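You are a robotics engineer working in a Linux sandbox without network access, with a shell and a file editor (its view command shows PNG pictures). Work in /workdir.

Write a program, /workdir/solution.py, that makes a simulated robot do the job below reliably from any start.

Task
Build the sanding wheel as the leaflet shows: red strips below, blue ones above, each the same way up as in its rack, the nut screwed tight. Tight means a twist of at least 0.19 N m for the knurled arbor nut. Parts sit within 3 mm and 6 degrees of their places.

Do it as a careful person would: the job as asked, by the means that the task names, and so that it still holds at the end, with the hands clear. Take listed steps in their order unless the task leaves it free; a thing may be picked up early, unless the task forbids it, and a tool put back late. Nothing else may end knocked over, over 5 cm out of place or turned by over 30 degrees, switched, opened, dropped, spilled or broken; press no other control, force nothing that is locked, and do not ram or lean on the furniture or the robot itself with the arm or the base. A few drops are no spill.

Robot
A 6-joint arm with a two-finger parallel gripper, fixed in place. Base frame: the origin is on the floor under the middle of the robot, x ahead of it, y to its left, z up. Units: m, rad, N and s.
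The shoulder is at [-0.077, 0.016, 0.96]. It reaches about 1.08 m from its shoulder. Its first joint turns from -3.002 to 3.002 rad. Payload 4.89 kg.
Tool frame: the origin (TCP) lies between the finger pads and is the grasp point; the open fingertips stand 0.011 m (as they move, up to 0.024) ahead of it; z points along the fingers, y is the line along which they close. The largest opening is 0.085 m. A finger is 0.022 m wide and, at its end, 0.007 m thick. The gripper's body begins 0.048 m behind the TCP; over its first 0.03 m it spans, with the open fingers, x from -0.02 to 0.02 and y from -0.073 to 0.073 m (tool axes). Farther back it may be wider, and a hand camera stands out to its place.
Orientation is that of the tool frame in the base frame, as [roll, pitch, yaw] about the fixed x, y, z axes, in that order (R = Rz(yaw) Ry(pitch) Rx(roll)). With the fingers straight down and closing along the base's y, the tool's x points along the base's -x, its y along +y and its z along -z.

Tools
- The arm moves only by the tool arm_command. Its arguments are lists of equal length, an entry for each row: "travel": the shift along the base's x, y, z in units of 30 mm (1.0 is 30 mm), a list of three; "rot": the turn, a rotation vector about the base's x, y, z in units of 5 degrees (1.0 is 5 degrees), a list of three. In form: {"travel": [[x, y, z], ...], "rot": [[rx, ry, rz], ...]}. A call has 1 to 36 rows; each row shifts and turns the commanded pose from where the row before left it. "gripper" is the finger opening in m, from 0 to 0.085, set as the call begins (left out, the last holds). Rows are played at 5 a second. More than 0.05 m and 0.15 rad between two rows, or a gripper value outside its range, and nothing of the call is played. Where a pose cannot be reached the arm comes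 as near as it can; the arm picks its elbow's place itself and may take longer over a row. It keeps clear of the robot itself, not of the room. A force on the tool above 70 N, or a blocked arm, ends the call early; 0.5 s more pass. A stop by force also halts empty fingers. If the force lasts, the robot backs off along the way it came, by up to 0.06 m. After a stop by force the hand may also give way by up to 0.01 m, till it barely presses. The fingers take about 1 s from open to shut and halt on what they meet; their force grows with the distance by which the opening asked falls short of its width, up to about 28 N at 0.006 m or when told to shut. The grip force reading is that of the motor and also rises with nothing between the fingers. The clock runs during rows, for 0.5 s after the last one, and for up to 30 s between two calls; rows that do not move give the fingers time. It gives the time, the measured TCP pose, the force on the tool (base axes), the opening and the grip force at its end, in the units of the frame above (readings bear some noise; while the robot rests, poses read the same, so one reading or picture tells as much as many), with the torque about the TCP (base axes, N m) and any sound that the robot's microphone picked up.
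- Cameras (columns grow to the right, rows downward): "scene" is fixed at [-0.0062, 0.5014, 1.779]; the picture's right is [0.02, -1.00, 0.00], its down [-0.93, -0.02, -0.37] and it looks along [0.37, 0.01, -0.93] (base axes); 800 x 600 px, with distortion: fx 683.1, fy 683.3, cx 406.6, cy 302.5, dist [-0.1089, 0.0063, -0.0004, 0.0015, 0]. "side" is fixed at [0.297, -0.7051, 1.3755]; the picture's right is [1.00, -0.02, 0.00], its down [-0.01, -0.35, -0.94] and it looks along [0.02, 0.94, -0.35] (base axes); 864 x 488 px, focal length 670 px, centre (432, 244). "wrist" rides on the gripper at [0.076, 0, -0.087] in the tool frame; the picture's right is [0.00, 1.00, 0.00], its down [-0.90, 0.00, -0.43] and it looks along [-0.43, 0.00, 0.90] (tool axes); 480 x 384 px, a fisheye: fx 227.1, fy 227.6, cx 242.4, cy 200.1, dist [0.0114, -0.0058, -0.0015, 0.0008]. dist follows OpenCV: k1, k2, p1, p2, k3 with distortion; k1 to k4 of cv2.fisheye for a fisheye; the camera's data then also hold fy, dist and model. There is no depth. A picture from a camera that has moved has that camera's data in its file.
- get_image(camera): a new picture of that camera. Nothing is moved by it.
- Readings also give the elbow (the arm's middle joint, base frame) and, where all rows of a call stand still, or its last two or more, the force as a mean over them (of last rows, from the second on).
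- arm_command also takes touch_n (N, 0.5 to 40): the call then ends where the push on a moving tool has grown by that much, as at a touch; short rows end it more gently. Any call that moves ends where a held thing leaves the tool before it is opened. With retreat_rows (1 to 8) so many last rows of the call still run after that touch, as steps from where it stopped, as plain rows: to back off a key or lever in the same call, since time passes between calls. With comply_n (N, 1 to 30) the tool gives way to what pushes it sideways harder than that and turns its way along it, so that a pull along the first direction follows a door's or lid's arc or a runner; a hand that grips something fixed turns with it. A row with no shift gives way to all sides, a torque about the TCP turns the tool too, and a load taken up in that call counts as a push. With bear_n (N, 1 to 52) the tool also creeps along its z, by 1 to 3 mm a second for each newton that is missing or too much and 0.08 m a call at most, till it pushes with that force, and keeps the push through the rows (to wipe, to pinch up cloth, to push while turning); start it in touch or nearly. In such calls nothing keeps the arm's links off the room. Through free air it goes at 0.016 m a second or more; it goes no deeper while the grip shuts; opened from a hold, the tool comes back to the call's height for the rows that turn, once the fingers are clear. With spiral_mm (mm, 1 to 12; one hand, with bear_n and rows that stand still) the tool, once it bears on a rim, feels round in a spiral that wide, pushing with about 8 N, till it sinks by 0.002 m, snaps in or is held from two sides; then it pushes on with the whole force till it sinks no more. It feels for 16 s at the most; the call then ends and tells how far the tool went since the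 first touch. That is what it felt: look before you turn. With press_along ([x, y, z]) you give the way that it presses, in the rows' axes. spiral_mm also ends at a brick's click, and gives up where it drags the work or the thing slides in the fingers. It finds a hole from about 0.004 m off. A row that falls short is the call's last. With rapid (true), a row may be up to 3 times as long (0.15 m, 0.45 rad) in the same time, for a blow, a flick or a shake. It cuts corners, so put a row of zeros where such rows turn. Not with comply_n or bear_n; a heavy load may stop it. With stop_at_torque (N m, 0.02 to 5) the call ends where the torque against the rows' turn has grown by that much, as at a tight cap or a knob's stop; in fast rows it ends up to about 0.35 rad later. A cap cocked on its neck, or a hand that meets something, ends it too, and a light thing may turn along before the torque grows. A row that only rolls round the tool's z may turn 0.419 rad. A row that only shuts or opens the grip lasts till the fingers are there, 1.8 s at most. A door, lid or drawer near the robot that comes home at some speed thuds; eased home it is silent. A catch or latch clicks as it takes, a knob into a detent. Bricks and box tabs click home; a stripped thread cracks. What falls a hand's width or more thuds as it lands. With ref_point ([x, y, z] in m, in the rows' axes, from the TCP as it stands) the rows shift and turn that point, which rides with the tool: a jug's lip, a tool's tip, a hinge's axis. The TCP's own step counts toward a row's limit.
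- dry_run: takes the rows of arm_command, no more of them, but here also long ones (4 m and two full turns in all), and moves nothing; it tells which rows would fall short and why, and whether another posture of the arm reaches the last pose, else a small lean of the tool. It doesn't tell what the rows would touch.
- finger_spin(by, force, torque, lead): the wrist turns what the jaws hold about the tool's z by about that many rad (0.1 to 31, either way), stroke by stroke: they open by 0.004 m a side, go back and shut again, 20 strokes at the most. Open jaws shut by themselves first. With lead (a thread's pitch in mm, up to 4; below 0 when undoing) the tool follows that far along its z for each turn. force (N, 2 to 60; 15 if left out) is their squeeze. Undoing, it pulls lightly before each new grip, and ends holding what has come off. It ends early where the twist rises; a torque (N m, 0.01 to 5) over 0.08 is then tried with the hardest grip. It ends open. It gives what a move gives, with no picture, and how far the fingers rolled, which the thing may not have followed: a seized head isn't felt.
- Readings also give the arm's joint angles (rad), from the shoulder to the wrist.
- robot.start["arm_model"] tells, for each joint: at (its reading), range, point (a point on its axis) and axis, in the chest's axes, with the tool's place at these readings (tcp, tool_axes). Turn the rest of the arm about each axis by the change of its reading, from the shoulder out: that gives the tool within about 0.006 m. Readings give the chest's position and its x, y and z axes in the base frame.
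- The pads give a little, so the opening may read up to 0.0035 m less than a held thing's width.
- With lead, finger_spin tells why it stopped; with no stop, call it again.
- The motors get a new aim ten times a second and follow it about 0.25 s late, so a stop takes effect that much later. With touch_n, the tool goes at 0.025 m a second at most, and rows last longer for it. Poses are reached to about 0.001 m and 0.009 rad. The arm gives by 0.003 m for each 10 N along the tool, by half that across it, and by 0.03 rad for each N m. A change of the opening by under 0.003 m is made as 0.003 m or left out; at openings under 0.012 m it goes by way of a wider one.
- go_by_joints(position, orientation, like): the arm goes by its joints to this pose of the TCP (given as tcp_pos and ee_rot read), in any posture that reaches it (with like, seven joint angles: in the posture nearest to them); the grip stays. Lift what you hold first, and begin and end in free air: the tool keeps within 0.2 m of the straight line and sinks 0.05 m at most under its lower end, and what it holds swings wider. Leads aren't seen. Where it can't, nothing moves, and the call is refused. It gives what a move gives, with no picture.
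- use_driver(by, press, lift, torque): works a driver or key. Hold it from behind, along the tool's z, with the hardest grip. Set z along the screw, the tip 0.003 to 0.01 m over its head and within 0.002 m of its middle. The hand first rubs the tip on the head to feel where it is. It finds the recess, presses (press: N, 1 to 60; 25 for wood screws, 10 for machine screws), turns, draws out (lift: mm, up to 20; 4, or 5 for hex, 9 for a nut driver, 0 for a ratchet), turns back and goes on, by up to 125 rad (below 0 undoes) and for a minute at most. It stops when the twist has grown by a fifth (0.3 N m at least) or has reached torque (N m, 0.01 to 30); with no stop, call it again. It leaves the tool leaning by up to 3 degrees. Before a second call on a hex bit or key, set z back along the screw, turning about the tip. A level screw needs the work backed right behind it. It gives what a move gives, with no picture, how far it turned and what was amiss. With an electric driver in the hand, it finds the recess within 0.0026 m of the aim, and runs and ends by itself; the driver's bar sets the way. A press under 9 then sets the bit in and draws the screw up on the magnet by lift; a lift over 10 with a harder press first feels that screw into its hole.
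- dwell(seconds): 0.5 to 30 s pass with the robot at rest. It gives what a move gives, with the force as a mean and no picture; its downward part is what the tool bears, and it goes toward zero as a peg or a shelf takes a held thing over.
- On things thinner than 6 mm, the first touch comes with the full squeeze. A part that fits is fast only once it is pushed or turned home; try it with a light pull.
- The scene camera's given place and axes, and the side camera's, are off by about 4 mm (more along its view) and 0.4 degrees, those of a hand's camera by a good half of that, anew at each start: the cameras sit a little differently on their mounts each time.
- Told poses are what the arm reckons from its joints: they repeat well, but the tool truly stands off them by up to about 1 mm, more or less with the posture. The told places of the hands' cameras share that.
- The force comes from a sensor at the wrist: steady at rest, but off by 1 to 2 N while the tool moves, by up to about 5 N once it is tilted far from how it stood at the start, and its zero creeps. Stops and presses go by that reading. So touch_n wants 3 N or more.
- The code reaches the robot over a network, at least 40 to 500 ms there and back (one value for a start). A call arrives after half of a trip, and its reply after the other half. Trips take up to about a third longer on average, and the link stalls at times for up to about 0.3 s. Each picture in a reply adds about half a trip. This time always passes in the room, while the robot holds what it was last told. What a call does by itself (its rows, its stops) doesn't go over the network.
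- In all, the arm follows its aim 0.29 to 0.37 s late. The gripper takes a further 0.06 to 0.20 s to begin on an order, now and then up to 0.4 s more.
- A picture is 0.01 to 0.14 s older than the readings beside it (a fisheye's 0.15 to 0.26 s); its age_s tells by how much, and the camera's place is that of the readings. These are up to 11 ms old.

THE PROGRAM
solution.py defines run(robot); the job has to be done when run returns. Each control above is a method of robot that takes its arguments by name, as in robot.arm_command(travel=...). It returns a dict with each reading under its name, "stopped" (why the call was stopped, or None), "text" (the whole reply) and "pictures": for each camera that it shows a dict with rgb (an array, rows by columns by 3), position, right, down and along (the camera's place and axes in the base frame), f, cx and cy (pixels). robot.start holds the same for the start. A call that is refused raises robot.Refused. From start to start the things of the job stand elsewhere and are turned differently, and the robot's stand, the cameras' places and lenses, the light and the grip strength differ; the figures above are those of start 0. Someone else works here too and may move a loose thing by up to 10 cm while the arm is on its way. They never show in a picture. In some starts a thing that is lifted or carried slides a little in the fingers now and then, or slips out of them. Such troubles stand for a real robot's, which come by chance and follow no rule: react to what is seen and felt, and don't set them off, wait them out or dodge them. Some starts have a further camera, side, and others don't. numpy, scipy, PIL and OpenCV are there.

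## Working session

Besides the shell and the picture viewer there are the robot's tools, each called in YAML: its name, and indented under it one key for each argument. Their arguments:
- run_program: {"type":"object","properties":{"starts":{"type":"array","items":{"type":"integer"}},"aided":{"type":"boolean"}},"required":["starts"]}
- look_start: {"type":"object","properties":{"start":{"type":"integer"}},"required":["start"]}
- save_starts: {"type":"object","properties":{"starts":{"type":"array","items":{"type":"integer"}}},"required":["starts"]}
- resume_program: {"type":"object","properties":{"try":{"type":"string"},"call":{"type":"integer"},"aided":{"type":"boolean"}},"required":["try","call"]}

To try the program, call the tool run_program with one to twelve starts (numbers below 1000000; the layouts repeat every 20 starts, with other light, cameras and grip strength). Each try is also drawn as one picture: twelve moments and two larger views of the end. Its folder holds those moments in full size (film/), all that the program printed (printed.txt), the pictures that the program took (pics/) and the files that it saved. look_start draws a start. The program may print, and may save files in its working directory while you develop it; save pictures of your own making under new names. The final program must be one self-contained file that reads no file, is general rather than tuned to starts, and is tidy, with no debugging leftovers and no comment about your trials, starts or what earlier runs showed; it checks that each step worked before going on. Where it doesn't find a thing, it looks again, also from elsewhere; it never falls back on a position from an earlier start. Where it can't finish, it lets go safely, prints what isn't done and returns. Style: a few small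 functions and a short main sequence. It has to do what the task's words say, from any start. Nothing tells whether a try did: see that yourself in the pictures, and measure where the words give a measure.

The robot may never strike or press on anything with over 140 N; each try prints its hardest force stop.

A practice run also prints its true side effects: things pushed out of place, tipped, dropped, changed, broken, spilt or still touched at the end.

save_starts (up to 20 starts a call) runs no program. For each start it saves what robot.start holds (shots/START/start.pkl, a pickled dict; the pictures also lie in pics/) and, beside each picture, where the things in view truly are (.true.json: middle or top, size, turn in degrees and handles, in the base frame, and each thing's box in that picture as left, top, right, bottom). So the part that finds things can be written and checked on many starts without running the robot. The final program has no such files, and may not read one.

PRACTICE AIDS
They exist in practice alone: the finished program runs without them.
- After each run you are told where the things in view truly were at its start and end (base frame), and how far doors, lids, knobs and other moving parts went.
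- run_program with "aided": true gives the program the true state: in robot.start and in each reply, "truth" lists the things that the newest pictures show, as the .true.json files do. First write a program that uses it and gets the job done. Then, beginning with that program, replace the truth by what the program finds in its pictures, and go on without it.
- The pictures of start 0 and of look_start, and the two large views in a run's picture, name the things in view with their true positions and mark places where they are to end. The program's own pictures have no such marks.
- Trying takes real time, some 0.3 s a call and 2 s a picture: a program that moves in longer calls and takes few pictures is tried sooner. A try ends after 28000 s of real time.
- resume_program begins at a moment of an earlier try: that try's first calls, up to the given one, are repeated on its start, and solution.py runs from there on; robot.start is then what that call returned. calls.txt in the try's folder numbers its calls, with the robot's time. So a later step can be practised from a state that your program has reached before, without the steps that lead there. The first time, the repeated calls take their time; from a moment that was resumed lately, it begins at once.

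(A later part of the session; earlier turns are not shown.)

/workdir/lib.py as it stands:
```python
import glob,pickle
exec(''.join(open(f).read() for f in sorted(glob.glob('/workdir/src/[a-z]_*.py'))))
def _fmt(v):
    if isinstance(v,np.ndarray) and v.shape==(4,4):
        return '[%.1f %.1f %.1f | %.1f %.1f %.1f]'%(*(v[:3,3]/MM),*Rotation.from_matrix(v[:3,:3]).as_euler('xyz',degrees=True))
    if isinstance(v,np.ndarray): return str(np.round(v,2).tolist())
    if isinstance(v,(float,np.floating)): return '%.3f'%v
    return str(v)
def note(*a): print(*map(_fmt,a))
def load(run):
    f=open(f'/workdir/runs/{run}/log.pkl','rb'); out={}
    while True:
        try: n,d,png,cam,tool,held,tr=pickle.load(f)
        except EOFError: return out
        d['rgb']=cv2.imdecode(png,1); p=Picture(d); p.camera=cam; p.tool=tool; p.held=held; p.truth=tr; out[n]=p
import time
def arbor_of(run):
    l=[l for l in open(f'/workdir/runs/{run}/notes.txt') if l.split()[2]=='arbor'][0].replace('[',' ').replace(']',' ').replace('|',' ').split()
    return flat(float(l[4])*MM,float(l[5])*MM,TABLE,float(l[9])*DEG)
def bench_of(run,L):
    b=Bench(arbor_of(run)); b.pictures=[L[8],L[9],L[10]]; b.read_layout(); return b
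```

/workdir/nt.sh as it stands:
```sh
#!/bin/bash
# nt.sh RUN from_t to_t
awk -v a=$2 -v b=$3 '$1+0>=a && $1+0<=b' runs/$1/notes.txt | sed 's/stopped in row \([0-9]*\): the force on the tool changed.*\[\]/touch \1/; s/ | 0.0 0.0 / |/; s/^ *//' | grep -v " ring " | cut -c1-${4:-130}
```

run_program:
  starts: [11,12,14,15,16,19,20,22,23,24]
  aided: true

```text
start 11: the program ran to its end; ended at 998 s after 557 calls; force stops 0; side effects: none; picture: runs/025_start11/film.png
truly, at the start (base frame, m): flange disc middle [0.273, 0.405, 0.744], turned 169.0 degrees; flange disc middle [0.074, 0.631, 0.744], turned -68.0 degrees; flange disc middle [0.516, 0.295, 0.744], turned 39.0 degrees; slotted hub middle [0.177, 0.51, 0.758], turned 125.0 degrees; long sanding strip middle [0.211, 0.652, 0.763], turned 46.0 degrees; long sanding strip middle [0.239, 0.625, 0.763], turned 46.0 degrees; long sanding strip middle [0.266, 0.599, 0.763], turned 46.0 degrees; long sanding strip middle [0.294, 0.573, 0.763], turned 46.0 degrees; long sanding strip middle [0.321, 0.547, 0.763], turned 46.0 degrees; long sanding strip middle [0.349, 0.521, 0.763], turned 46.0 degrees; slotted hub middle [0.436, 0.259, 0.758], turned -29.0 degrees; short sanding strip middle [0.502, 0.431, 0.763], turned 45.0 degrees; short sanding strip middle [0.529, 0.405, 0.763], turned 45.0 degrees; short sanding strip middle [0.556, 0.378, 0.763], turned 45.0 degrees; short sanding strip middle [0.583, 0.351, 0.763], turned 45.0 degrees; short sanding strip middle [0.61, 0.324, 0.763], turned 45.0 degrees
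truly, at the end (base frame, m): flange disc middle [0.41, 0.467, 0.814], turned 154.0 degrees; flange disc middle [0.41, 0.467, 0.902], turned 82.0 degrees; flange disc middle [0.411, 0.467, 0.858], turned 42.0 degrees; slotted hub middle [0.41, 0.467, 0.88], turned 74.0 degrees; long sanding strip middle [0.381, 0.499, 0.835], turned 133.0 degrees; long sanding strip middle [0.368, 0.457, 0.835], turned -167.0 degrees; long sanding strip middle [0.422, 0.508, 0.835], turned 73.0 degrees; long sanding strip middle [0.452, 0.477, 0.835], turned 13.0 degrees; long sanding strip middle [0.44, 0.436, 0.835], turned -47.0 degrees; long sanding strip middle [0.398, 0.426, 0.835], turned -107.0 degrees; slotted hub middle [0.41, 0.467, 0.836], turned -47.0 degrees; short sanding strip middle [0.435, 0.44, 0.879], turned -46.0 degrees; short sanding strip middle [0.385, 0.492, 0.879], turned 134.0 degrees; short sanding strip middle [0.375, 0.458, 0.879], turned -166.0 degrees; short sanding strip middle [0.42, 0.501, 0.879], turned 74.0 degrees; short sanding strip middle [0.4, 0.432, 0.879], turned -106.0 degrees
  339 p51 SAY Looking again, because the red part is not in the fingers.
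  469 p70 SAY Looking again, because the disc part is not in the fingers.
  992 p124 SAY The wheel is built and the nut is tight.

start 12: the program ran to its end; ended at 546 s after 379 calls; force stops 0; side effects: none; picture: runs/025_start12/film.png
truly, at the start (base frame, m): flange disc middle [0.115, 0.63, 0.744], turned 108.0 degrees; flange disc middle [0.294, 0.426, 0.744], turned -167.0 degrees; flange disc middle [0.473, 0.232, 0.744], turned -109.0 degrees; slotted hub middle [0.204, 0.498, 0.758], turned 77.0 degrees; long sanding strip middle [0.227, 0.721, 0.763], turned 34.0 degrees; long sanding strip middle [0.249, 0.69, 0.763], turned 34.0 degrees; long sanding strip middle [0.27, 0.658, 0.763], turned 34.0 degrees; long sanding strip middle [0.291, 0.626, 0.763], turned 34.0 degrees; long sanding strip middle [0.312, 0.595, 0.763], turned 34.0 degrees; long sanding strip middle [0.333, 0.563, 0.763], turned 34.0 degrees; slotted hub middle [0.351, 0.342, 0.758], turned 111.0 degrees; short sanding strip middle [0.478, 0.459, 0.763], turned 45.0 degrees; short sanding strip middle [0.505, 0.433, 0.763], turned 45.0 degrees; short sanding strip middle [0.532, 0.406, 0.763], turned 45.0 degrees; short sanding strip middle [0.559, 0.379, 0.763], turned 45.0 degrees; short sanding strip middle [0.586, 0.352, 0.763], turned 45.0 degrees
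truly, at the end (base frame, m): flange disc middle [0.115, 0.63, 0.744], turned 108.0 degrees; flange disc middle [0.294, 0.426, 0.744], turned -167.0 degrees; flange disc middle [0.473, 0.232, 0.744], turned -109.0 degrees; slotted hub middle [0.204, 0.498, 0.758], turned 77.0 degrees; long sanding strip middle [0.227, 0.721, 0.763], turned 34.0 degrees; long sanding strip middle [0.249, 0.69, 0.763], turned 34.0 degrees; long sanding strip middle [0.27, 0.658, 0.763], turned 34.0 degrees; long sanding strip middle [0.291, 0.626, 0.763], turned 34.0 degrees; long sanding strip middle [0.312, 0.595, 0.763], turned 34.0 degrees; long sanding strip middle [0.333, 0.563, 0.763], turned 34.0 degrees; slotted hub middle [0.351, 0.342, 0.758], turned 111.0 degrees; short sanding strip middle [0.478, 0.459, 0.763], turned 45.0 degrees; short sanding strip middle [0.505, 0.433, 0.763], turned 45.0 degrees; short sanding strip middle [0.532, 0.406, 0.763], turned 45.0 degrees; short sanding strip middle [0.559, 0.379, 0.763], turned 45.0 degrees; short sanding strip middle [0.586, 0.352, 0.763], turned 45.0 degrees
   59 p11 SAY Looking again, because the red part is not where it was.
  127 p23 SAY Looking again, because the red part is not where it was.
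  196 p35 SAY Looking again, because the red part is not where it was.
  264 p47 SAY Looking again, because the red part is not where it was.
  332 p59 SAY Looking again, because the red part is not where it was.
  401 p71 SAY Looking again, because the red part is not where it was.
  468 p83 SAY Looking again, because the red part is not where it was.
  537 p95 SAY Looking again, because the red part is not where it was.
  537 p95 SAY Not done, because the red part is not where it was. The nut is not tight; parts not fitted: disc, hub, red, red, red, red, red, red, disc, hub, blue, blue, blue, blue, blue, blue, disc, nut.

start 14: the program ran to its end; ended at 1623 s after 1263 calls; force stops 0; side effects: none; picture: runs/025_start14/film.png
truly, at the start (base frame, m): flange disc middle [0.249, 0.561, 0.744], turned 98.0 degrees; flange disc middle [0.407, 0.434, 0.744], turned 28.0 degrees; flange disc middle [0.605, 0.344, 0.744], turned 162.0 degrees; slotted hub middle [0.137, 0.701, 0.758], turned 21.0 degrees; long sanding strip middle [0.315, 0.721, 0.763], turned 27.0 degrees; long sanding strip middle [0.332, 0.687, 0.763], turned 27.0 degrees; long sanding strip middle [0.349, 0.653, 0.763], turned 27.0 degrees; long sanding strip middle [0.366, 0.619, 0.763], turned 27.0 degrees; long sanding strip middle [0.383, 0.585, 0.763], turned 27.0 degrees; long sanding strip middle [0.4, 0.552, 0.763], turned 27.0 degrees; slotted hub middle [0.513, 0.412, 0.758], turned 134.0 degrees; short sanding strip middle [0.565, 0.504, 0.763], turned 46.0 degrees; short sanding strip middle [0.592, 0.478, 0.763], turned 46.0 degrees; short sanding strip middle [0.62, 0.451, 0.763], turned 46.0 degrees; short sanding strip middle [0.647, 0.425, 0.763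], turned 46.0 degrees; short sanding strip middle [0.674, 0.398, 0.763], turned 46.0 degrees
truly, at the end (base frame, m): flange disc middle [0.385, 0.542, 0.759], turned 80.0 degrees; flange disc middle [0.481, 0.537, 0.814], turned 89.0 degrees; flange disc middle [0.481, 0.537, 0.858], turned 163.0 degrees; slotted hub middle [0.481, 0.537, 0.88], turned 16.0 degrees; long sanding strip middle [0.448, 0.565, 0.835], turned 140.0 degrees; long sanding strip middle [0.44, 0.523, 0.835], turned -160.0 degrees; long sanding strip middle [0.489, 0.58, 0.835], turned 80.0 degrees; long sanding strip middle [0.473, 0.495, 0.835], turned -100.0 degrees; long sanding strip middle [0.522, 0.551, 0.835], turned 20.0 degrees; long sanding strip middle [0.514, 0.509, 0.835], turned -40.0 degrees; slotted hub middle [0.481, 0.537, 0.836], turned -160.0 degrees; short sanding strip middle [0.472, 0.502, 0.879], turned -104.0 degrees; short sanding strip middle [0.455, 0.562, 0.879], turned 136.0 degrees; short sanding strip middle [0.446, 0.527, 0.879], turned -164.0 degrees; short sanding strip middle [0.49, 0.572, 0.879], turned 76.0 degrees; short sanding strip middle [0.515, 0.547, 0.879], turned 16.0 degrees
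   83 p15 SAY Looking again, because the fingers did not shut on the hub part.
  671 p97 SAY Looking again, because the disc part is not in the fingers.
  785 p108 SAY Looking again, because the nut part is not in the fingers.
 1030 p124 SAY Looking again, because the disc part cannot be reached.
 1057 p130 SAY Looking again, because no disc part was found.
 1086 p136 SAY Looking again, because no disc part was found.
 1338 p153 SAY Looking again, because the disc part cannot be reached.
 1366 p159 SAY Looking again, because no disc part was found.
 1616 p176 SAY Looking again, because the disc part cannot be reached.
 1616 p176 SAY Not done, because the disc part cannot be reached. The nut is not tight; parts not fitted: disc, nut.

start 15: the program ran to its end; ended at 1440 s after 914 calls; force stops 0; side effects: none; picture: runs/025_start15/film.png
truly, at the start (base frame, m): flange disc middle [0.263, 0.552, 0.744], turned -72.0 degrees; flange disc middle [0.291, 0.655, 0.744], turned -53.0 degrees; flange disc middle [0.516, 0.316, 0.744], turned 118.0 degrees; slotted hub middle [0.138, 0.717, 0.758], turned 84.0 degrees; long sanding strip middle [0.263, 0.801, 0.763], turned 46.0 degrees; long sanding strip middle [0.29, 0.774, 0.763], turned 46.0 degrees; long sanding strip middle [0.318, 0.748, 0.763], turned 46.0 degrees; long sanding strip middle [0.345, 0.721, 0.763], turned 46.0 degrees; long sanding strip middle [0.372, 0.695, 0.763], turned 46.0 degrees; long sanding strip middle [0.399, 0.668, 0.763], turned 46.0 degrees; slotted hub middle [0.473, 0.484, 0.758], turned -140.0 degrees; short sanding strip middle [0.538, 0.538, 0.763], turned 45.0 degrees; short sanding strip middle [0.564, 0.511, 0.763], turned 45.0 degrees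; short sanding strip middle [0.591, 0.484, 0.763], turned 45.0 degrees; short sanding strip middle [0.618, 0.457, 0.763], turned 45.0 degrees; short sanding strip middle [0.645, 0.43, 0.763], turned 45.0 degrees
truly, at the end (base frame, m): flange disc middle [0.446, 0.573, 0.858], turned -58.0 degrees; flange disc middle [0.446, 0.573, 0.814], turned -54.0 degrees; flange disc middle [0.446, 0.573, 0.902], turned 98.0 degrees; slotted hub middle [0.445, 0.572, 0.88], turned 75.0 degrees; long sanding strip middle [0.416, 0.604, 0.835], turned 134.0 degrees; long sanding strip middle [0.457, 0.614, 0.835], turned 74.0 degrees; long sanding strip middle [0.404, 0.563, 0.835], turned -166.0 degrees; long sanding strip middle [0.487, 0.584, 0.835], turned 14.0 degrees; long sanding strip middle [0.434, 0.531, 0.835], turned -106.0 degrees; long sanding strip middle [0.475, 0.542, 0.835], turned -46.0 degrees; slotted hub middle [0.445, 0.573, 0.836], turned -46.0 degrees; short sanding strip middle [0.454, 0.607, 0.879], turned 76.0 degrees; short sanding strip middle [0.42, 0.598, 0.879], turned 136.0 degrees; short sanding strip middle [0.411, 0.563, 0.879], turned -165.0 degrees; short sanding strip middle [0.471, 0.547, 0.879], turned -44.0 degrees; short sanding strip middle [0.437, 0.537, 0.879], turned -105.0 degrees
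  297 p42 SAY Looking again, because the red part is not in the fingers.
  604 p87 SAY Looking again, because the blue part is not in the fingers.
  673 p98 SAY Looking again, because the blue part is not in the fingers.
  926 p133 SAY Looking again, because no blue part was found.
  971 p142 SAY Looking again, because no blue part was found.
 1022 p151 SAY Looking again, because no blue part was found.
 1073 p160 SAY Looking again, because no blue part was found.
 1434 p187 SAY The wheel is built and the nut is tight.

start 16: the program ran to its end; ended at 1148 s after 872 calls; force stops 0; side effects: none; picture: runs/025_start16/film.png
truly, at the start (base frame, m): flange disc middle [0.232, 0.803, 0.744], turned 159.0 degrees; flange disc middle [0.287, 0.632, 0.744], turned -135.0 degrees; flange disc middle [0.487, 0.496, 0.744], turned -105.0 degrees; slotted hub middle [0.345, 0.588, 0.758], turned -136.0 degrees; long sanding strip middle [0.334, 0.825, 0.763], turned 48.0 degrees; long sanding strip middle [0.362, 0.8, 0.763], turned 48.0 degrees; long sanding strip middle [0.39, 0.774, 0.763], turned 48.0 degrees; long sanding strip middle [0.418, 0.749, 0.763], turned 48.0 degrees; long sanding strip middle [0.447, 0.724, 0.763], turned 48.0 degrees; long sanding strip middle [0.475, 0.698, 0.763], turned 48.0 degrees; slotted hub middle [0.57, 0.44, 0.758], turned 63.0 degrees; short sanding strip middle [0.572, 0.591, 0.763], turned 42.0 degrees; short sanding strip middle [0.598, 0.563, 0.763], turned 42.0 degrees; short sanding strip middle [0.623, 0.535, 0.763], turned 42.0 degrees; short sanding strip middle [0.649, 0.507, 0.763], turned 42.0 degrees; short sanding strip middle [0.674, 0.478, 0.763], turned 42.0 degrees
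truly, at the end (base frame, m): flange disc middle [0.232, 0.803, 0.744], turned 159.0 degrees; flange disc middle [0.287, 0.632, 0.744], turned -135.0 degrees; flange disc middle [0.481, 0.609, 0.814], turned -78.0 degrees; slotted hub middle [0.481, 0.608, 0.836], turned -163.0 degrees; long sanding strip middle [0.334, 0.825, 0.763], turned 48.0 degrees; long sanding strip middle [0.363, 0.8, 0.763], turned 48.0 degrees; long sanding strip middle [0.391, 0.774, 0.763], turned 48.0 degrees; long sanding strip middle [0.473, 0.459, 0.757], turned 30.0 degrees; long sanding strip middle [0.471, 0.566, 0.835], turned -103.0 degrees; long sanding strip middle [0.512, 0.579, 0.835], turned -43.0 degrees; slotted hub middle [0.57, 0.44, 0.758], turned 63.0 degrees; short sanding strip middle [0.572, 0.591, 0.763], turned 42.0 degrees; short sanding strip middle [0.598, 0.563, 0.763], turned 42.0 degrees; short sanding strip middle [0.623, 0.535, 0.763], turned 42.0 degrees; short sanding strip middle [0.649, 0.507, 0.763], turned 42.0 degrees; short sanding strip middle [0.674, 0.478, 0.763], turned 42.0 degrees
  232 p30 SAY Looking again, because a red strip is not down in its slot.
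  373 p39 SAY Looking again, because a red strip did not go into its slot.
  425 p43 SAY Looking again, because the red part is not in the fingers.
  608 p55 SAY Looking again, because a red strip did not go into its slot.
  745 p62 SAY Looking again, because a red strip did not go into its slot.
  873 p69 SAY Looking again, because a red strip did not go into its slot.
 1005 p76 SAY Looking again, because a red strip did not go into its slot.
 1128 p83 SAY Looking again, because a red strip did not go into its slot.
 1128 p83 SAY Not done, because a red strip did not go into its slot. The nut is not tight; parts not fitted: red, red, red, red, red, disc, hub, blue, blue, blue, blue, blue, blue, disc, nut.

start 19: the program ran to its end; ended at 953 s after 497 calls; force stops 0; side effects: none; picture: runs/025_start19/film.png
truly, at the start (base frame, m): flange disc middle [0.122, 0.645, 0.744], turned 22.0 degrees; flange disc middle [0.32, 0.522, 0.744], turned 136.0 degrees; flange disc middle [0.491, 0.302, 0.744], turned 33.0 degrees; slotted hub middle [0.175, 0.553, 0.758], turned 48.0 degrees; long sanding strip middle [0.231, 0.746, 0.763], turned 40.0 degrees; long sanding strip middle [0.255, 0.717, 0.763], turned 40.0 degrees; long sanding strip middle [0.28, 0.688, 0.763], turned 40.0 degrees; long sanding strip middle [0.305, 0.659, 0.763], turned 40.0 degrees; long sanding strip middle [0.329, 0.63, 0.763], turned 40.0 degrees; long sanding strip middle [0.354, 0.601, 0.763], turned 40.0 degrees; slotted hub middle [0.447, 0.369, 0.758], turned 139.0 degrees; short sanding strip middle [0.515, 0.459, 0.763], turned 51.0 degrees; short sanding strip middle [0.545, 0.435, 0.763], turned 51.0 degrees; short sanding strip middle [0.574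, 0.411, 0.763], turned 51.0 degrees; short sanding strip middle [0.603, 0.387, 0.763], turned 51.0 degrees; short sanding strip middle [0.633, 0.363, 0.763], turned 51.0 degrees
truly, at the end (base frame, m): flange disc middle [0.446, 0.503, 0.902], turned 19.0 degrees; flange disc middle [0.446, 0.502, 0.814], turned 118.0 degrees; flange disc middle [0.446, 0.502, 0.858], turned 95.0 degrees; slotted hub middle [0.445, 0.502, 0.88], turned 13.0 degrees; long sanding strip middle [0.415, 0.533, 0.835], turned 134.0 degrees; long sanding strip middle [0.403, 0.492, 0.835], turned -166.0 degrees; long sanding strip middle [0.457, 0.543, 0.835], turned 74.0 degrees; long sanding strip middle [0.433, 0.461, 0.835], turned -106.0 degrees; long sanding strip middle [0.487, 0.512, 0.835], turned 14.0 degrees; long sanding strip middle [0.475, 0.471, 0.835], turned -46.0 degrees; slotted hub middle [0.445, 0.502, 0.836], turned 134.0 degrees; short sanding strip middle [0.455, 0.537, 0.879], turned 74.0 degrees; short sanding strip middle [0.421, 0.528, 0.879], turned 133.0 degrees; short sanding strip middle [0.41, 0.494, 0.879], turned -167.0 degrees; short sanding strip middle [0.435, 0.467, 0.879], turned -106.0 degrees; short sanding strip middle [0.48, 0.511, 0.879], turned 13.0 degrees
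   52 p11 SAY Looking again, because the disc part is not where it was.
  410 p61 SAY Looking again, because the disc part is not in the fingers.
  947 p116 SAY The wheel is built and the nut is tight.

start 20: the program ran to its end; ended at 965 s after 441 calls; force stops 0; side effects: none; picture: runs/025_start20/film.png
truly, at the start (base frame, m): flange disc middle [0.249, 0.616, 0.744], turned 27.0 degrees; flange disc middle [0.318, 0.532, 0.744], turned 100.0 degrees; flange disc middle [0.37, 0.449, 0.744], turned -15.0 degrees; slotted hub middle [0.112, 0.631, 0.758], turned -23.0 degrees; long sanding strip middle [0.276, 0.728, 0.763], turned 45.0 degrees; long sanding strip middle [0.303, 0.702, 0.763], turned 45.0 degrees; long sanding strip middle [0.33, 0.675, 0.763], turned 45.0 degrees; long sanding strip middle [0.356, 0.648, 0.763], turned 45.0 degrees; long sanding strip middle [0.383, 0.621, 0.763], turned 45.0 degrees; long sanding strip middle [0.41, 0.594, 0.763], turned 45.0 degrees; slotted hub middle [0.462, 0.24, 0.758], turned -13.0 degrees; short sanding strip middle [0.521, 0.459, 0.763], turned 43.0 degrees; short sanding strip middle [0.547, 0.431, 0.763], turned 43.0 degrees; short sanding strip middle [0.573, 0.404, 0.763], turned 43.0 degrees; short sanding strip middle [0.599, 0.376, 0.763], turned 43.0 degrees; short sanding strip middle [0.625, 0.349, 0.763], turned 43.0 degrees
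truly, at the end (base frame, m): flange disc middle [0.445, 0.502, 0.902], turned -18.0 degrees; flange disc middle [0.446, 0.502, 0.858], turned 36.0 degrees; flange disc middle [0.446, 0.502, 0.814], turned 120.0 degrees; slotted hub middle [0.446, 0.502, 0.88], turned -46.0 degrees; long sanding strip middle [0.416, 0.533, 0.835], turned 134.0 degrees; long sanding strip middle [0.457, 0.543, 0.835], turned 74.0 degrees; long sanding strip middle [0.404, 0.492, 0.835], turned -166.0 degrees; long sanding strip middle [0.487, 0.513, 0.835], turned 14.0 degrees; long sanding strip middle [0.434, 0.461, 0.835], turned -106.0 degrees; long sanding strip middle [0.475, 0.471, 0.835], turned -46.0 degrees; slotted hub middle [0.445, 0.502, 0.836], turned 14.0 degrees; short sanding strip middle [0.455, 0.537, 0.879], turned 74.0 degrees; short sanding strip middle [0.421, 0.528, 0.879], turned 134.0 degrees; short sanding strip middle [0.411, 0.493, 0.879], turned -166.0 degrees; short sanding strip middle [0.435, 0.468, 0.879], turned -106.0 degrees; short sanding strip middle [0.481, 0.511, 0.879], turned 14.0 degrees
  958 p101 SAY The wheel is built and the nut is tight.

start 22: the program ran to its end; ended at 862 s after 449 calls; force stops 0; side effects: none; picture: runs/025_start22/film.png
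truly, at the start (base frame, m): flange disc middle [0.281, 0.607, 0.744], turned 13.0 degrees; flange disc middle [0.487, 0.4, 0.744], turned -20.0 degrees; flange disc middle [0.645, 0.294, 0.744], turned 35.0 degrees; slotted hub middle [0.383, 0.441, 0.758], turned 132.0 degrees; long sanding strip middle [0.347, 0.728, 0.763], turned 45.0 degrees; long sanding strip middle [0.373, 0.702, 0.763], turned 45.0 degrees; long sanding strip middle [0.4, 0.675, 0.763], turned 45.0 degrees; long sanding strip middle [0.427, 0.648, 0.763], turned 45.0 degrees; long sanding strip middle [0.454, 0.621, 0.763], turned 45.0 degrees; long sanding strip middle [0.481, 0.594, 0.763], turned 45.0 degrees; slotted hub middle [0.407, 0.538, 0.758], turned -41.0 degrees; short sanding strip middle [0.598, 0.468, 0.763], turned 44.0 degrees; short sanding strip middle [0.625, 0.44, 0.763], turned 44.0 degrees; short sanding strip middle [0.651, 0.413, 0.763], turned 44.0 degrees; short sanding strip middle [0.677, 0.385, 0.763], turned 44.0 degrees; short sanding strip middle [0.703, 0.358, 0.763], turned 44.0 degrees
truly, at the end (base frame, m): flange disc middle [0.516, 0.502, 0.902], turned -33.0 degrees; flange disc middle [0.516, 0.502, 0.814], turned 71.0 degrees; flange disc middle [0.516, 0.502, 0.858], turned 19.0 degrees; slotted hub middle [0.517, 0.502, 0.88], turned 76.0 degrees; long sanding strip middle [0.486, 0.533, 0.835], turned 135.0 degrees; long sanding strip middle [0.527, 0.544, 0.835], turned 75.0 degrees; long sanding strip middle [0.475, 0.491, 0.835], turned -165.0 degrees; long sanding strip middle [0.558, 0.514, 0.835], turned 15.0 degrees; long sanding strip middle [0.506, 0.461, 0.835], turned -105.0 degrees; long sanding strip middle [0.547, 0.473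, 0.835], turned -45.0 degrees; slotted hub middle [0.516, 0.502, 0.836], turned -105.0 degrees; short sanding strip middle [0.482, 0.492, 0.879], turned -164.0 degrees; short sanding strip middle [0.491, 0.527, 0.879], turned 136.0 degrees; short sanding strip middle [0.525, 0.537, 0.879], turned 76.0 degrees; short sanding strip middle [0.508, 0.467, 0.879], turned -104.0 degrees; short sanding strip middle [0.551, 0.512, 0.879], turned 16.0 degrees
  856 p105 SAY The wheel is built and the nut is tight.

start 23: the program ran to its end; ended at 917 s after 467 calls; force stops 0; side effects: none; picture: runs/025_start23/film.png
truly, at the start (base frame, m): flange disc middle [0.279, 0.443, 0.744], turned 18.0 degrees; flange disc middle [0.187, 0.63, 0.744], turned 1.0 degrees; flange disc middle [0.525, 0.246, 0.744], turned 128.0 degrees; slotted hub middle [0.446, 0.371, 0.758], turned -14.0 degrees; long sanding strip middle [0.316, 0.697, 0.763], turned 45.0 degrees; long sanding strip middle [0.343, 0.671, 0.763], turned 45.0 degrees; long sanding strip middle [0.37, 0.644, 0.763], turned 45.0 degrees; long sanding strip middle [0.397, 0.617, 0.763], turned 45.0 degrees; long sanding strip middle [0.424, 0.59, 0.763], turned 45.0 degrees; long sanding strip middle [0.451, 0.564, 0.763], turned 45.0 degrees; slotted hub middle [0.38, 0.499, 0.758], turned 99.0 degrees; short sanding strip middle [0.564, 0.426, 0.763], turned 52.0 degrees; short sanding strip middle [0.594, 0.403, 0.763], turned 52.0 degrees; short sanding strip middle [0.624, 0.38, 0.763], turned 52.0 degrees; short sanding strip middle [0.654, 0.356, 0.763], turned 52.0 degrees; short sanding strip middle [0.684, 0.333, 0.763], turned 52.0 degrees
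truly, at the end (base frame, m): flange disc middle [0.481, 0.467, 0.814], turned -11.0 degrees; flange disc middle [0.481, 0.466, 0.902], turned 60.0 degrees; flange disc middle [0.481, 0.467, 0.858], turned 128.0 degrees; slotted hub middle [0.481, 0.467, 0.836], turned 135.0 degrees; long sanding strip middle [0.45, 0.497, 0.835], turned 135.0 degrees; long sanding strip middle [0.492, 0.508, 0.835], turned 75.0 degrees; long sanding strip middle [0.44, 0.456, 0.835], turned -165.0 degrees; long sanding strip middle [0.523, 0.478, 0.835], turned 15.0 degrees; long sanding strip middle [0.47, 0.425, 0.835], turned -105.0 degrees; long sanding strip middle [0.512, 0.437, 0.835], turned -45.0 degrees; slotted hub middle [0.481, 0.466, 0.88], turned -43.0 degrees; short sanding strip middle [0.515, 0.477, 0.879], turned 16.0 degrees; short sanding strip middle [0.454, 0.491, 0.879], turned 137.0 degrees; short sanding strip middle [0.446, 0.456, 0.879], turned -163.0 degrees; short sanding strip middle [0.489, 0.502, 0.879], turned 77.0 degrees; short sanding strip middle [0.472, 0.432, 0.879], turned -106.0 degrees
  911 p108 SAY The wheel is built and the nut is tight.

start 24: the program ran to its end; ended at 869 s after 440 calls; force stops 0; side effects: none; picture: runs/025_start24/film.png
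truly, at the start (base frame, m): flange disc middle [0.188, 0.578, 0.744], turned 87.0 degrees; flange disc middle [0.321, 0.434, 0.744], turned 123.0 degrees; flange disc middle [0.613, 0.207, 0.744], turned 116.0 degrees; slotted hub middle [0.529, 0.137, 0.758], turned 45.0 degrees; long sanding strip middle [0.236, 0.679, 0.763], turned 48.0 degrees; long sanding strip middle [0.264, 0.654, 0.763], turned 48.0 degrees; long sanding strip middle [0.293, 0.628, 0.763], turned 48.0 degrees; long sanding strip middle [0.321, 0.603, 0.763], turned 48.0 degrees; long sanding strip middle [0.349, 0.577, 0.763], turned 48.0 degrees; long sanding strip middle [0.377, 0.552, 0.763], turned 48.0 degrees; slotted hub middle [0.444, 0.314, 0.758], turned 168.0 degrees; short sanding strip middle [0.538, 0.396, 0.763], turned 45.0 degrees; short sanding strip middle [0.564, 0.369, 0.763], turned 45.0 degrees; short sanding strip middle [0.591, 0.342, 0.763], turned 45.0 degrees; short sanding strip middle [0.618, 0.316, 0.763], turned 45.0 degrees; short sanding strip middle [0.645, 0.289, 0.763], turned 45.0 degrees
truly, at the end (base frame, m): flange disc middle [0.445, 0.431, 0.902], turned 58.0 degrees; flange disc middle [0.445, 0.431, 0.814], turned 78.0 degrees; flange disc middle [0.446, 0.431, 0.858], turned 86.0 degrees; slotted hub middle [0.446, 0.431, 0.88], turned 75.0 degrees; long sanding strip middle [0.414, 0.461, 0.835], turned 136.0 degrees; long sanding strip middle [0.456, 0.473, 0.835], turned 76.0 degrees; long sanding strip middle [0.404, 0.419, 0.835], turned -164.0 degrees; long sanding strip middle [0.487, 0.443, 0.835], turned 16.0 degrees; long sanding strip middle [0.435, 0.389, 0.835], turned -104.0 degrees; long sanding strip middle [0.476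, 0.401, 0.835], turned -44.0 degrees; slotted hub middle [0.446, 0.431, 0.836], turned -164.0 degrees; short sanding strip middle [0.454, 0.466, 0.879], turned 76.0 degrees; short sanding strip middle [0.42, 0.457, 0.879], turned 136.0 degrees; short sanding strip middle [0.411, 0.421, 0.879], turned -165.0 degrees; short sanding strip middle [0.437, 0.396, 0.879], turned -105.0 degrees; short sanding strip middle [0.48, 0.441, 0.879], turned 15.0 degrees
  863 p100 SAY The wheel is built and the nut is tight.
```

```bash
cd /workdir; head -30 runs/025_start12/notes.txt | cut -c1-170; echo; ./nt.sh 025_start16 170 440 160
```

```text
   27 p7 arbor 0.912 [374.6 501.2 740.0 | 0.0 0.0 -45.0] [-0.2 1.6 2.2 | -0.2 0.1 -0.0]
   45 p10 ring disc 1.945 [-3.3 -110.7 8.0 | 0.0 0.0 0.0]
   45 p10 ring disc 1.904 [-275.6 -93.3 8.0 | 0.0 0.0 0.0]
   45 p10 ring disc 1.902 [261.3 -122.3 8.0 | 0.0 0.0 0.0]
   45 p10 ring nut 1.856 [105.3 -46.6 18.5 | 0.0 0.0 0.0]
   45 p10 ring hub 1.410 [-117.3 -123.6 36.0 | 0.0 0.0 0.0]
   45 p10 ring hub 1.404 [96.1 -130.4 36.0 | 0.0 0.0 0.0]
   45 p10 STEP 0 disc
   59 p10 take red [-78.9 -10.9 40.5 | 0.0 0.0 78.5] [-77.9 14.4 42.0 | 180.0 15.0 168.5] 0.004
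   59 p11 refit red 0.231 [0.5 -0.7 0.0 | 0.0 0.0 -0.5]
   59 p11 SAY Looking again, because the red part is not where it was.
   78 p14 ring disc 1.937 [-3.2 -110.6 8.0 | 0.0 0.0 0.0]
   78 p14 ring disc 1.924 [-275.6 -93.3 8.0 | 0.0 0.0 0.0]
   78 p14 ring disc 1.913 [261.2 -122.2 8.0 | 0.0 0.0 0.0]
   78 p14 ring nut 1.837 [105.5 -46.9 18.5 | 0.0 0.0 0.0]
   78 p14 ring hub 1.476 [-117.5 -123.7 36.0 | 0.0 0.0 0.0]
   78 p14 ring hub 1.422 [96.2 -130.3 36.0 | 0.0 0.0 0.0]
   94 p18 ring disc 1.937 [-3.2 -110.6 8.0 | 0.0 0.0 0.0]
   94 p18 ring disc 1.924 [-275.6 -93.3 8.0 | 0.0 0.0 0.0]
   94 p18 ring disc 1.913 [261.2 -122.2 8.0 | 0.0 0.0 0.0]
   94 p18 ring nut 1.837 [105.5 -46.9 18.5 | 0.0 0.0 0.0]
   94 p18 ring hub 1.476 [-117.5 -123.7 36.0 | 0.0 0.0 0.0]
   94 p18 ring hub 1.422 [96.2 -130.3 36.0 | 0.0 0.0 0.0]
   94 p18 clue red 1.814 [-74.0, 2.0, 25.0]
  114 p22 lies red 0.507 [312.3 549.2 780.1 | 0.1 0.6 33.7] [26, 30, -29, 24, -28, 14, 4, 5, -3, 27, 14, 15]
  114 p22 STEP 0 disc
  127 p22 take red [-78.0 -10.3 39.9 | 0.0 0.0 78.7] [-77.1 15.0 41.3 | 180.0 15.0 168.7] 0.003
  127 p23 refit red 0.257 [-0.1 -2.8 0.0 | 0.0 0.0 0.1]
  127 p23 SAY Looking again, because the red part is not where it was.
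  146 p26 ring disc 1.958 [260.9 -122.2 8.0 | 0.0 0.0 0.0]

171 p21 held red 1.000 [0.2 0.0 -0.2 | -0.0 0.0 -0.0]
171 p21 hub 0.824 [-0.3 -0.3 0.0 |0.1]
173 p21 aim [0.4 1.5 37.7 | 0.7 0.2 -0.2]
178 p21 lower red [-0.3 1.3 -0.7 | 0.7 0.3 -0.2]
179 p22 hub 0.658 [-0.1 -0.4 0.0 |3.0]
181 p23 hub 0.657 [-0.0 -0.2 0.0 |2.1]
182 p24 hub 0.663 [-0.2 -0.4 0.0 |-0.5]
188 p25 in slot 0.741 [-1.1 -0.2 12.0 |-5.1]
188 p25 STEP 3 red
195 p25 take red [-97.0 60.0 40.5 |92.0] [-97.9 83.5 47.5 | 180.0 0.0 -88.0] 0.006
195 p26 refit red 0.794 [-27.5 8.3 0.0 |0.2]
201 p27 held red 0.750 [0.4 -0.6 -0.3 |0.0]
211 p28 held red 0.773 [-0.0 0.1 -4.3 |-0.0]
211 p28 hub 0.760 [0.1 -0.4 0.0 |-1.3]
213 p28 aim [0.2 0.1 39.2 | -0.0 0.0 -0.5]
217 p28   reply touch 5 F [-0.3, -0.4, 1.0] w 0.008
217 p28 lower red [-0.3 0.4 22.3 | -0.0 0.1 -0.3]
226 p28   reply stopped in row 2: it sank and bears again, or is held from two sides; the commanded pose i ['the tool went since the first touch:[0.0019, 0.0005
226 p28 spiral [-1.2 1.2 17.1 | -0.4 -1.1 1.2]
227 p29 hub 0.673 [0.0 0.1 0.0 |0.4]
232 p30 in slot 0.751 [0.7 -0.1 0.5 |-0.3]
232 p30 SAY Looking again, because a red strip is not down in its slot.
242 p31 no way [-200.0 50.0 360.0 | 180.0 0.0 -90.0]
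248 p32 in slot 0.205 [0.2 -1.0 4.9 |2.8]
248 p32 no way [270.0 120.0 360.0 | 180.0 0.0 -90.0]
248 p32 no way [80.0 140.0 360.0 | 180.0 0.0 -90.0]
248 p32 no way [-100.0 140.0 360.0 | 180.0 0.0 -90.0]
248 p32 no way [-300.0 120.0 360.0 | 180.0 0.0 -90.0]
248 p32 in slot 0.205 [0.2 -1.0 4.9 |2.8]
248 p32 clue disc 1.594 [-332.0, 248.0, 75.0]
248 p32 clue disc 1.565 [-254.0, 230.0, 85.0]
248 p32 no way [-254.0 210.0 255.0 | 180.0 0.0 -90.0]
248 p32 clue disc 1.538 [-224.0, 200.0, 125.0]
248 p32 no way [-224.0 180.0 215.0 | 180.0 0.0 -90.0]
248 p32 clue disc 1.520 [-284.0, 248.0, 55.0]
248 p32 clue red 1.378 [-254.0, 38.0, 25.0]
248 p32 no way [-329.0 88.0 115.0 | 180.0 0.0 -90.0]
268 p34 no way [-254.0 138.0 115.0 | 180.0 0.0 -90.0]
268 p34 lies red 0.446 [316.6 805.4 783.4 | -0.3 2.6 45.7] [16, 17, 4, 15, 1, 11, 8, 14, 7, 11, 13, 13]
268 p34 STEP 3 red
276 p34 take red [-135.0 58.7 40.5 |92.0] [-135.8 82.1 47.5 | 180.0 0.0 -88.0] 0.006
276 p35 refit red 0.779 [-27.9 8.0 0.0 |0.6]
282 p36 held red 0.773 [0.2 -0.5 -0.2 |0.0]
293 p37 held red 0.886 [0.3 0.0 -1.3 | -0.0 0.0 0.0]
293 p37 hub 0.770 [0.1 -0.2 0.0 |0.1]
294 p37 aim [0.6 -0.7 38.8 | -0.0 -0.2 0.1]
298 p37   reply touch 3 F [-0.4, -0.1, 2.4] w 0.008
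298 p37 lower red [-0.4 -0.8 33.7 | 0.1 0.1 0.1]
316 p37   reply  ['the tool went since the first touch:[0.0004, 0.0003, 0.0002]'] F [-0.5, 1.7, 6.4] w 0.008
316 p37 spiral [-0.1 0.3 33.1 | 0.7 -1.1 -0.5]
321 p38 held red 0.864 [-0.1 -0.0 0.0 | -0.0 0.0 0.0]
321 p38 hub 0.740 [-0.1 -0.4 0.0 |-0.0]
323 p38 aim [-0.1 0.3 39.1 | 0.2 0.0 -0.3]
326 p38   reply touch 3 F [0.0, -0.3, 2.4] w 0.008
326 p38 lower red [-0.4 0.4 33.3 | 0.2 0.1 -0.3]
344 p38   reply  ['the tool went since the first touch:[0.0008, -0.0007, 0.0]'] F [0.4, 2.4, 6.2] w 0.008
344 p38 spiral [0.2 1.0 33.1 | -0.0 -0.2 0.9]
349 p39 held red 0.955 [-0.2 0.0 0.4 | -0.0 0.0 -0.0]
349 p39 hub 0.794 [0.0 -0.4 0.0 |0.1]
351 p39 aim [-0.2 0.1 39.7 | 0.3 0.2 0.3]
354 p39   reply touch 3 F [-0.1, 0.2, 1.4] w 0.008
354 p39 lower red [-0.8 -0.1 33.4 | 0.3 0.3 0.3]
372 p39   reply  ['the tool went since the first touch:[0.0018, -0.0015, -0.0001]'] F [-5.0, 5.1, 6.1] w 0.008
372 p39 spiral [0.2 2.3 33.9 | 0.5 1.4 -1.1]
373 p39 SAY Looking again, because a red strip did not go into its slot.
383 p39 put red [93.5 -134.1 34.5 |75.0]
385 p39   reply touch 8 F [-0.3, -0.2, 0.7] w 0.008
385 p39 lower red [-0.5 -0.2 -0.6 | 0.2 -0.2 0.1]
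393 p40 no way [-200.0 50.0 360.0 | 180.0 0.0 -90.0]
399 p41 no way [270.0 120.0 360.0 | 180.0 0.0 -90.0]
399 p41 no way [80.0 140.0 360.0 | 180.0 0.0 -90.0]
399 p41 no way [-100.0 140.0 360.0 | 180.0 0.0 -90.0]
399 p41 no way [-300.0 120.0 360.0 | 180.0 0.0 -90.0]
399 p41 clue disc 1.687 [-332.0, 248.0, 75.0]
399 p41 clue disc 1.656 [-284.0, 230.0, 105.0]
399 p41 no way [-284.0 210.0 235.0 | 180.0 0.0 -90.0]
399 p41 clue disc 1.628 [-224.0, 200.0, 125.0]
399 p41 no way [-224.0 180.0 215.0 | 180.0 0.0 -90.0]
399 p41 clue disc 1.628 [-266.0, 242.0, 65.0]
399 p41 STEP 3 red
412 p41 take red [93.5 -134.1 34.5 |75.0] [99.6 -111.4 41.5 | 180.0 0.0 -105.0] 0.012
412 p42 refit red 0.786 [-0.8 -0.5 0.0 |0.1]
418 p43 held red 0.977 [-0.5 -0.4 -0.3 | -0.0 0.0 -0.0]
425 p43   reply stopped in row 12: the held thing left the tool; the commanded pose is now the measured on ['heard:thud'] F [-0.1, -0.5, -0.2] w 0.000
425 p43 SAY Looking again, because the red part is not in the fingers.
433 p44 no way [-200.0 50.0 360.0 | 180.0 0.0 -90.0]
438 p45 in slot 0.226 [0.3 -0.1 5.7 |6.5]
438 p45 no way [270.0 120.0 360.0 | 180.0 0.0 -90.0]
438 p45 no way [80.0 140.0 360.0 | 180.0 0.0 -90.0]
438 p45 no way [-100.0 140.0 360.0 | 180.0 0.0 -90.0]
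438 p45 no way [-300.0 120.0 360.0 | 180.0 0.0 -90.0]
438 p45 in slot 0.226 [0.3 -0.1 5.7 |6.5]
438 p45 clue disc 1.651 [-332.0, 248.0, 75.0]
438 p45 clue disc 1.627 [-254.0, 230.0, 85.0]
438 p45 no way [-254.0 210.0 255.0 | 180.0 0.0 -90.0]
438 p45 clue disc 1.603 [-224.0, 206.0, 125.0]
438 p45 no way [-224.0 186.0 215.0 | 180.0 0.0 -90.0]
438 p45 clue disc 1.569 [-284.0, 248.0, 55.0]
438 p45 clue red 1.279 [-38.0, -148.0, 15.0]
```

```bash
cd /workdir; grep -v " ring " runs/025_start16/notes.txt | head -32 | cut -c1-150; cat vw.py; python3 vw.py 025_start16 8 9 10 25 26 30 31 32
```

```text
   27 p7 arbor 0.924 [480.9 607.3 740.0 | 0.0 0.0 -45.0] [1.1 0.3 0.2 | -0.2 0.1 0.0]
   34 p8 no way [-200.0 50.0 360.0 | 180.0 0.0 -90.0]
   40 p9 on arbor disc 0.449 [0.4 0.0 11.7 | 0.0 0.0 -0.0]
   40 p9 no way [270.0 120.0 360.0 | 180.0 0.0 -90.0]
   40 p9 no way [80.0 140.0 360.0 | 180.0 0.0 -90.0]
   40 p9 no way [-100.0 140.0 360.0 | 180.0 0.0 -90.0]
   40 p9 no way [-300.0 120.0 360.0 | 180.0 0.0 -90.0]
   40 p9 on arbor disc 0.449 [0.4 0.0 11.7 | 0.0 0.0 -0.0]
   40 p9 clue disc 1.537 [-260.0, 236.0, 75.0]
   40 p9 no way [-260.0 216.0 285.0 | 180.0 0.0 -90.0]
   40 p9 clue disc 1.510 [-332.0, 248.0, 75.0]
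   40 p9 clue disc 1.485 [-224.0, 200.0, 125.0]
   40 p9 no way [-224.0 180.0 215.0 | 180.0 0.0 -90.0]
   40 p9 clue disc 1.435 [-272.0, 218.0, 115.0]
   40 p9 no way [-272.0 198.0 245.0 | 180.0 0.0 -90.0]
   40 p9 STEP 0 disc
   62 p9 take nut [-1.8 -57.9 18.5 | 0.0 0.0 -0.0] [-2.9 -64.6 28.0 | 180.0 -35.0 81.0] 0.003
   62 p10 refit nut 0.706 [-0.4 -1.5 0.0 | 0.0 0.0 0.0]
   82 p10 put nut [20.0 -150.0 18.5 | 0.0 0.0 105.0]
   85 p10   reply stopped in row 7: the force on the tool changed by as much as was asked; the commanded pos [] F [-0.5, -1.6, 0.6] w 0.035
   85 p10 lower nut [-1.1 1.0 1.5 | 0.1 0.4 0.1]
   92 p10 take disc [84.3 -73.7 8.0 | 0.0 0.0 -0.0] [88.5 -71.0 23.6 | -180.0 -35.0 -147.0] 0.011
   92 p11 refit disc 1.000 [-0.3 -1.2 0.0 | 0.0 0.0 0.0]
   98 p12 held disc 1.000 [-0.2 -0.7 -0.3 | -0.0 0.0 -0.0]
  100 p12 no way [-0.7 5.5 222.9 | 180.0 -35.0 -87.0]
  100 p12 no way [0.7 5.5 222.9 | 180.0 -35.0 -102.0]
  100 p12 no way [-2.1 5.1 222.9 | 180.0 -35.0 -72.0]
  109 p13 held disc 0.956 [0.0 0.0 -0.2 | -0.0 0.0 -0.0]
  117 p13 lower disc [0.1 -0.3 -0.9 | 0.1 -0.0 -0.0]
  121 p14 on arbor disc 0.733 [0.7 -0.2 -0.9 | 0.0 0.0 -0.0]
  121 p14 STEP 1 hub
  126 p14 take hub [-81.5 -109.5 36.0 | 0.0 0.0 -0.0] [-82.1 -104.6 42.4 | 180.0 -35.0 -83.0] 0.012
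# usage: vw.py run n[:x0,y0,size] ...
import sys
exec(open('/workdir/lib.py').read())
L=load(sys.argv[1]); ims=[]
for a in sys.argv[2:]:
    n,*box=a.split(':'); p=L[int(n)]; im=p.data['rgb']
    x,y,s=map(int,box[0].split(',')) if box else (0,0,im.shape[1])
    k=600/s; im=cv2.resize(im[y:y+int(s*.8),x:x+s],None,fx=k,fy=k,interpolation=cv2.INTER_CUBIC); o=np.zeros((480,600,3),np.uint8); im=im[:480,:600]; o[:im.shape[0],:im.shape[1]]=im
    if p.held and box and p.data.get('model')=='fisheye':
        T=p.tool@p.held[1]
        for _,e in OUTLINE[p.held[0]](apply(inv(T),p.camera[:3,3])):
            for u in p.project(apply(T,e[:,:3])): cv2.circle(o,tuple(np.int32((u+.5-(x,y))*k)),1,(0,255,0),-1)
    cv2.putText(o,n,(5,20),0,.7,(0,255,0),2); ims.append(o)
c=3 if len(ims)>4 else 2
while len(ims)%c: ims.append(0*ims[0])
cv2.imwrite('/workdir/v/a.png',np.vstack([np.hstack(ims[i:i+c]) for i in range(0,len(ims),c)])[...,::-1])
```

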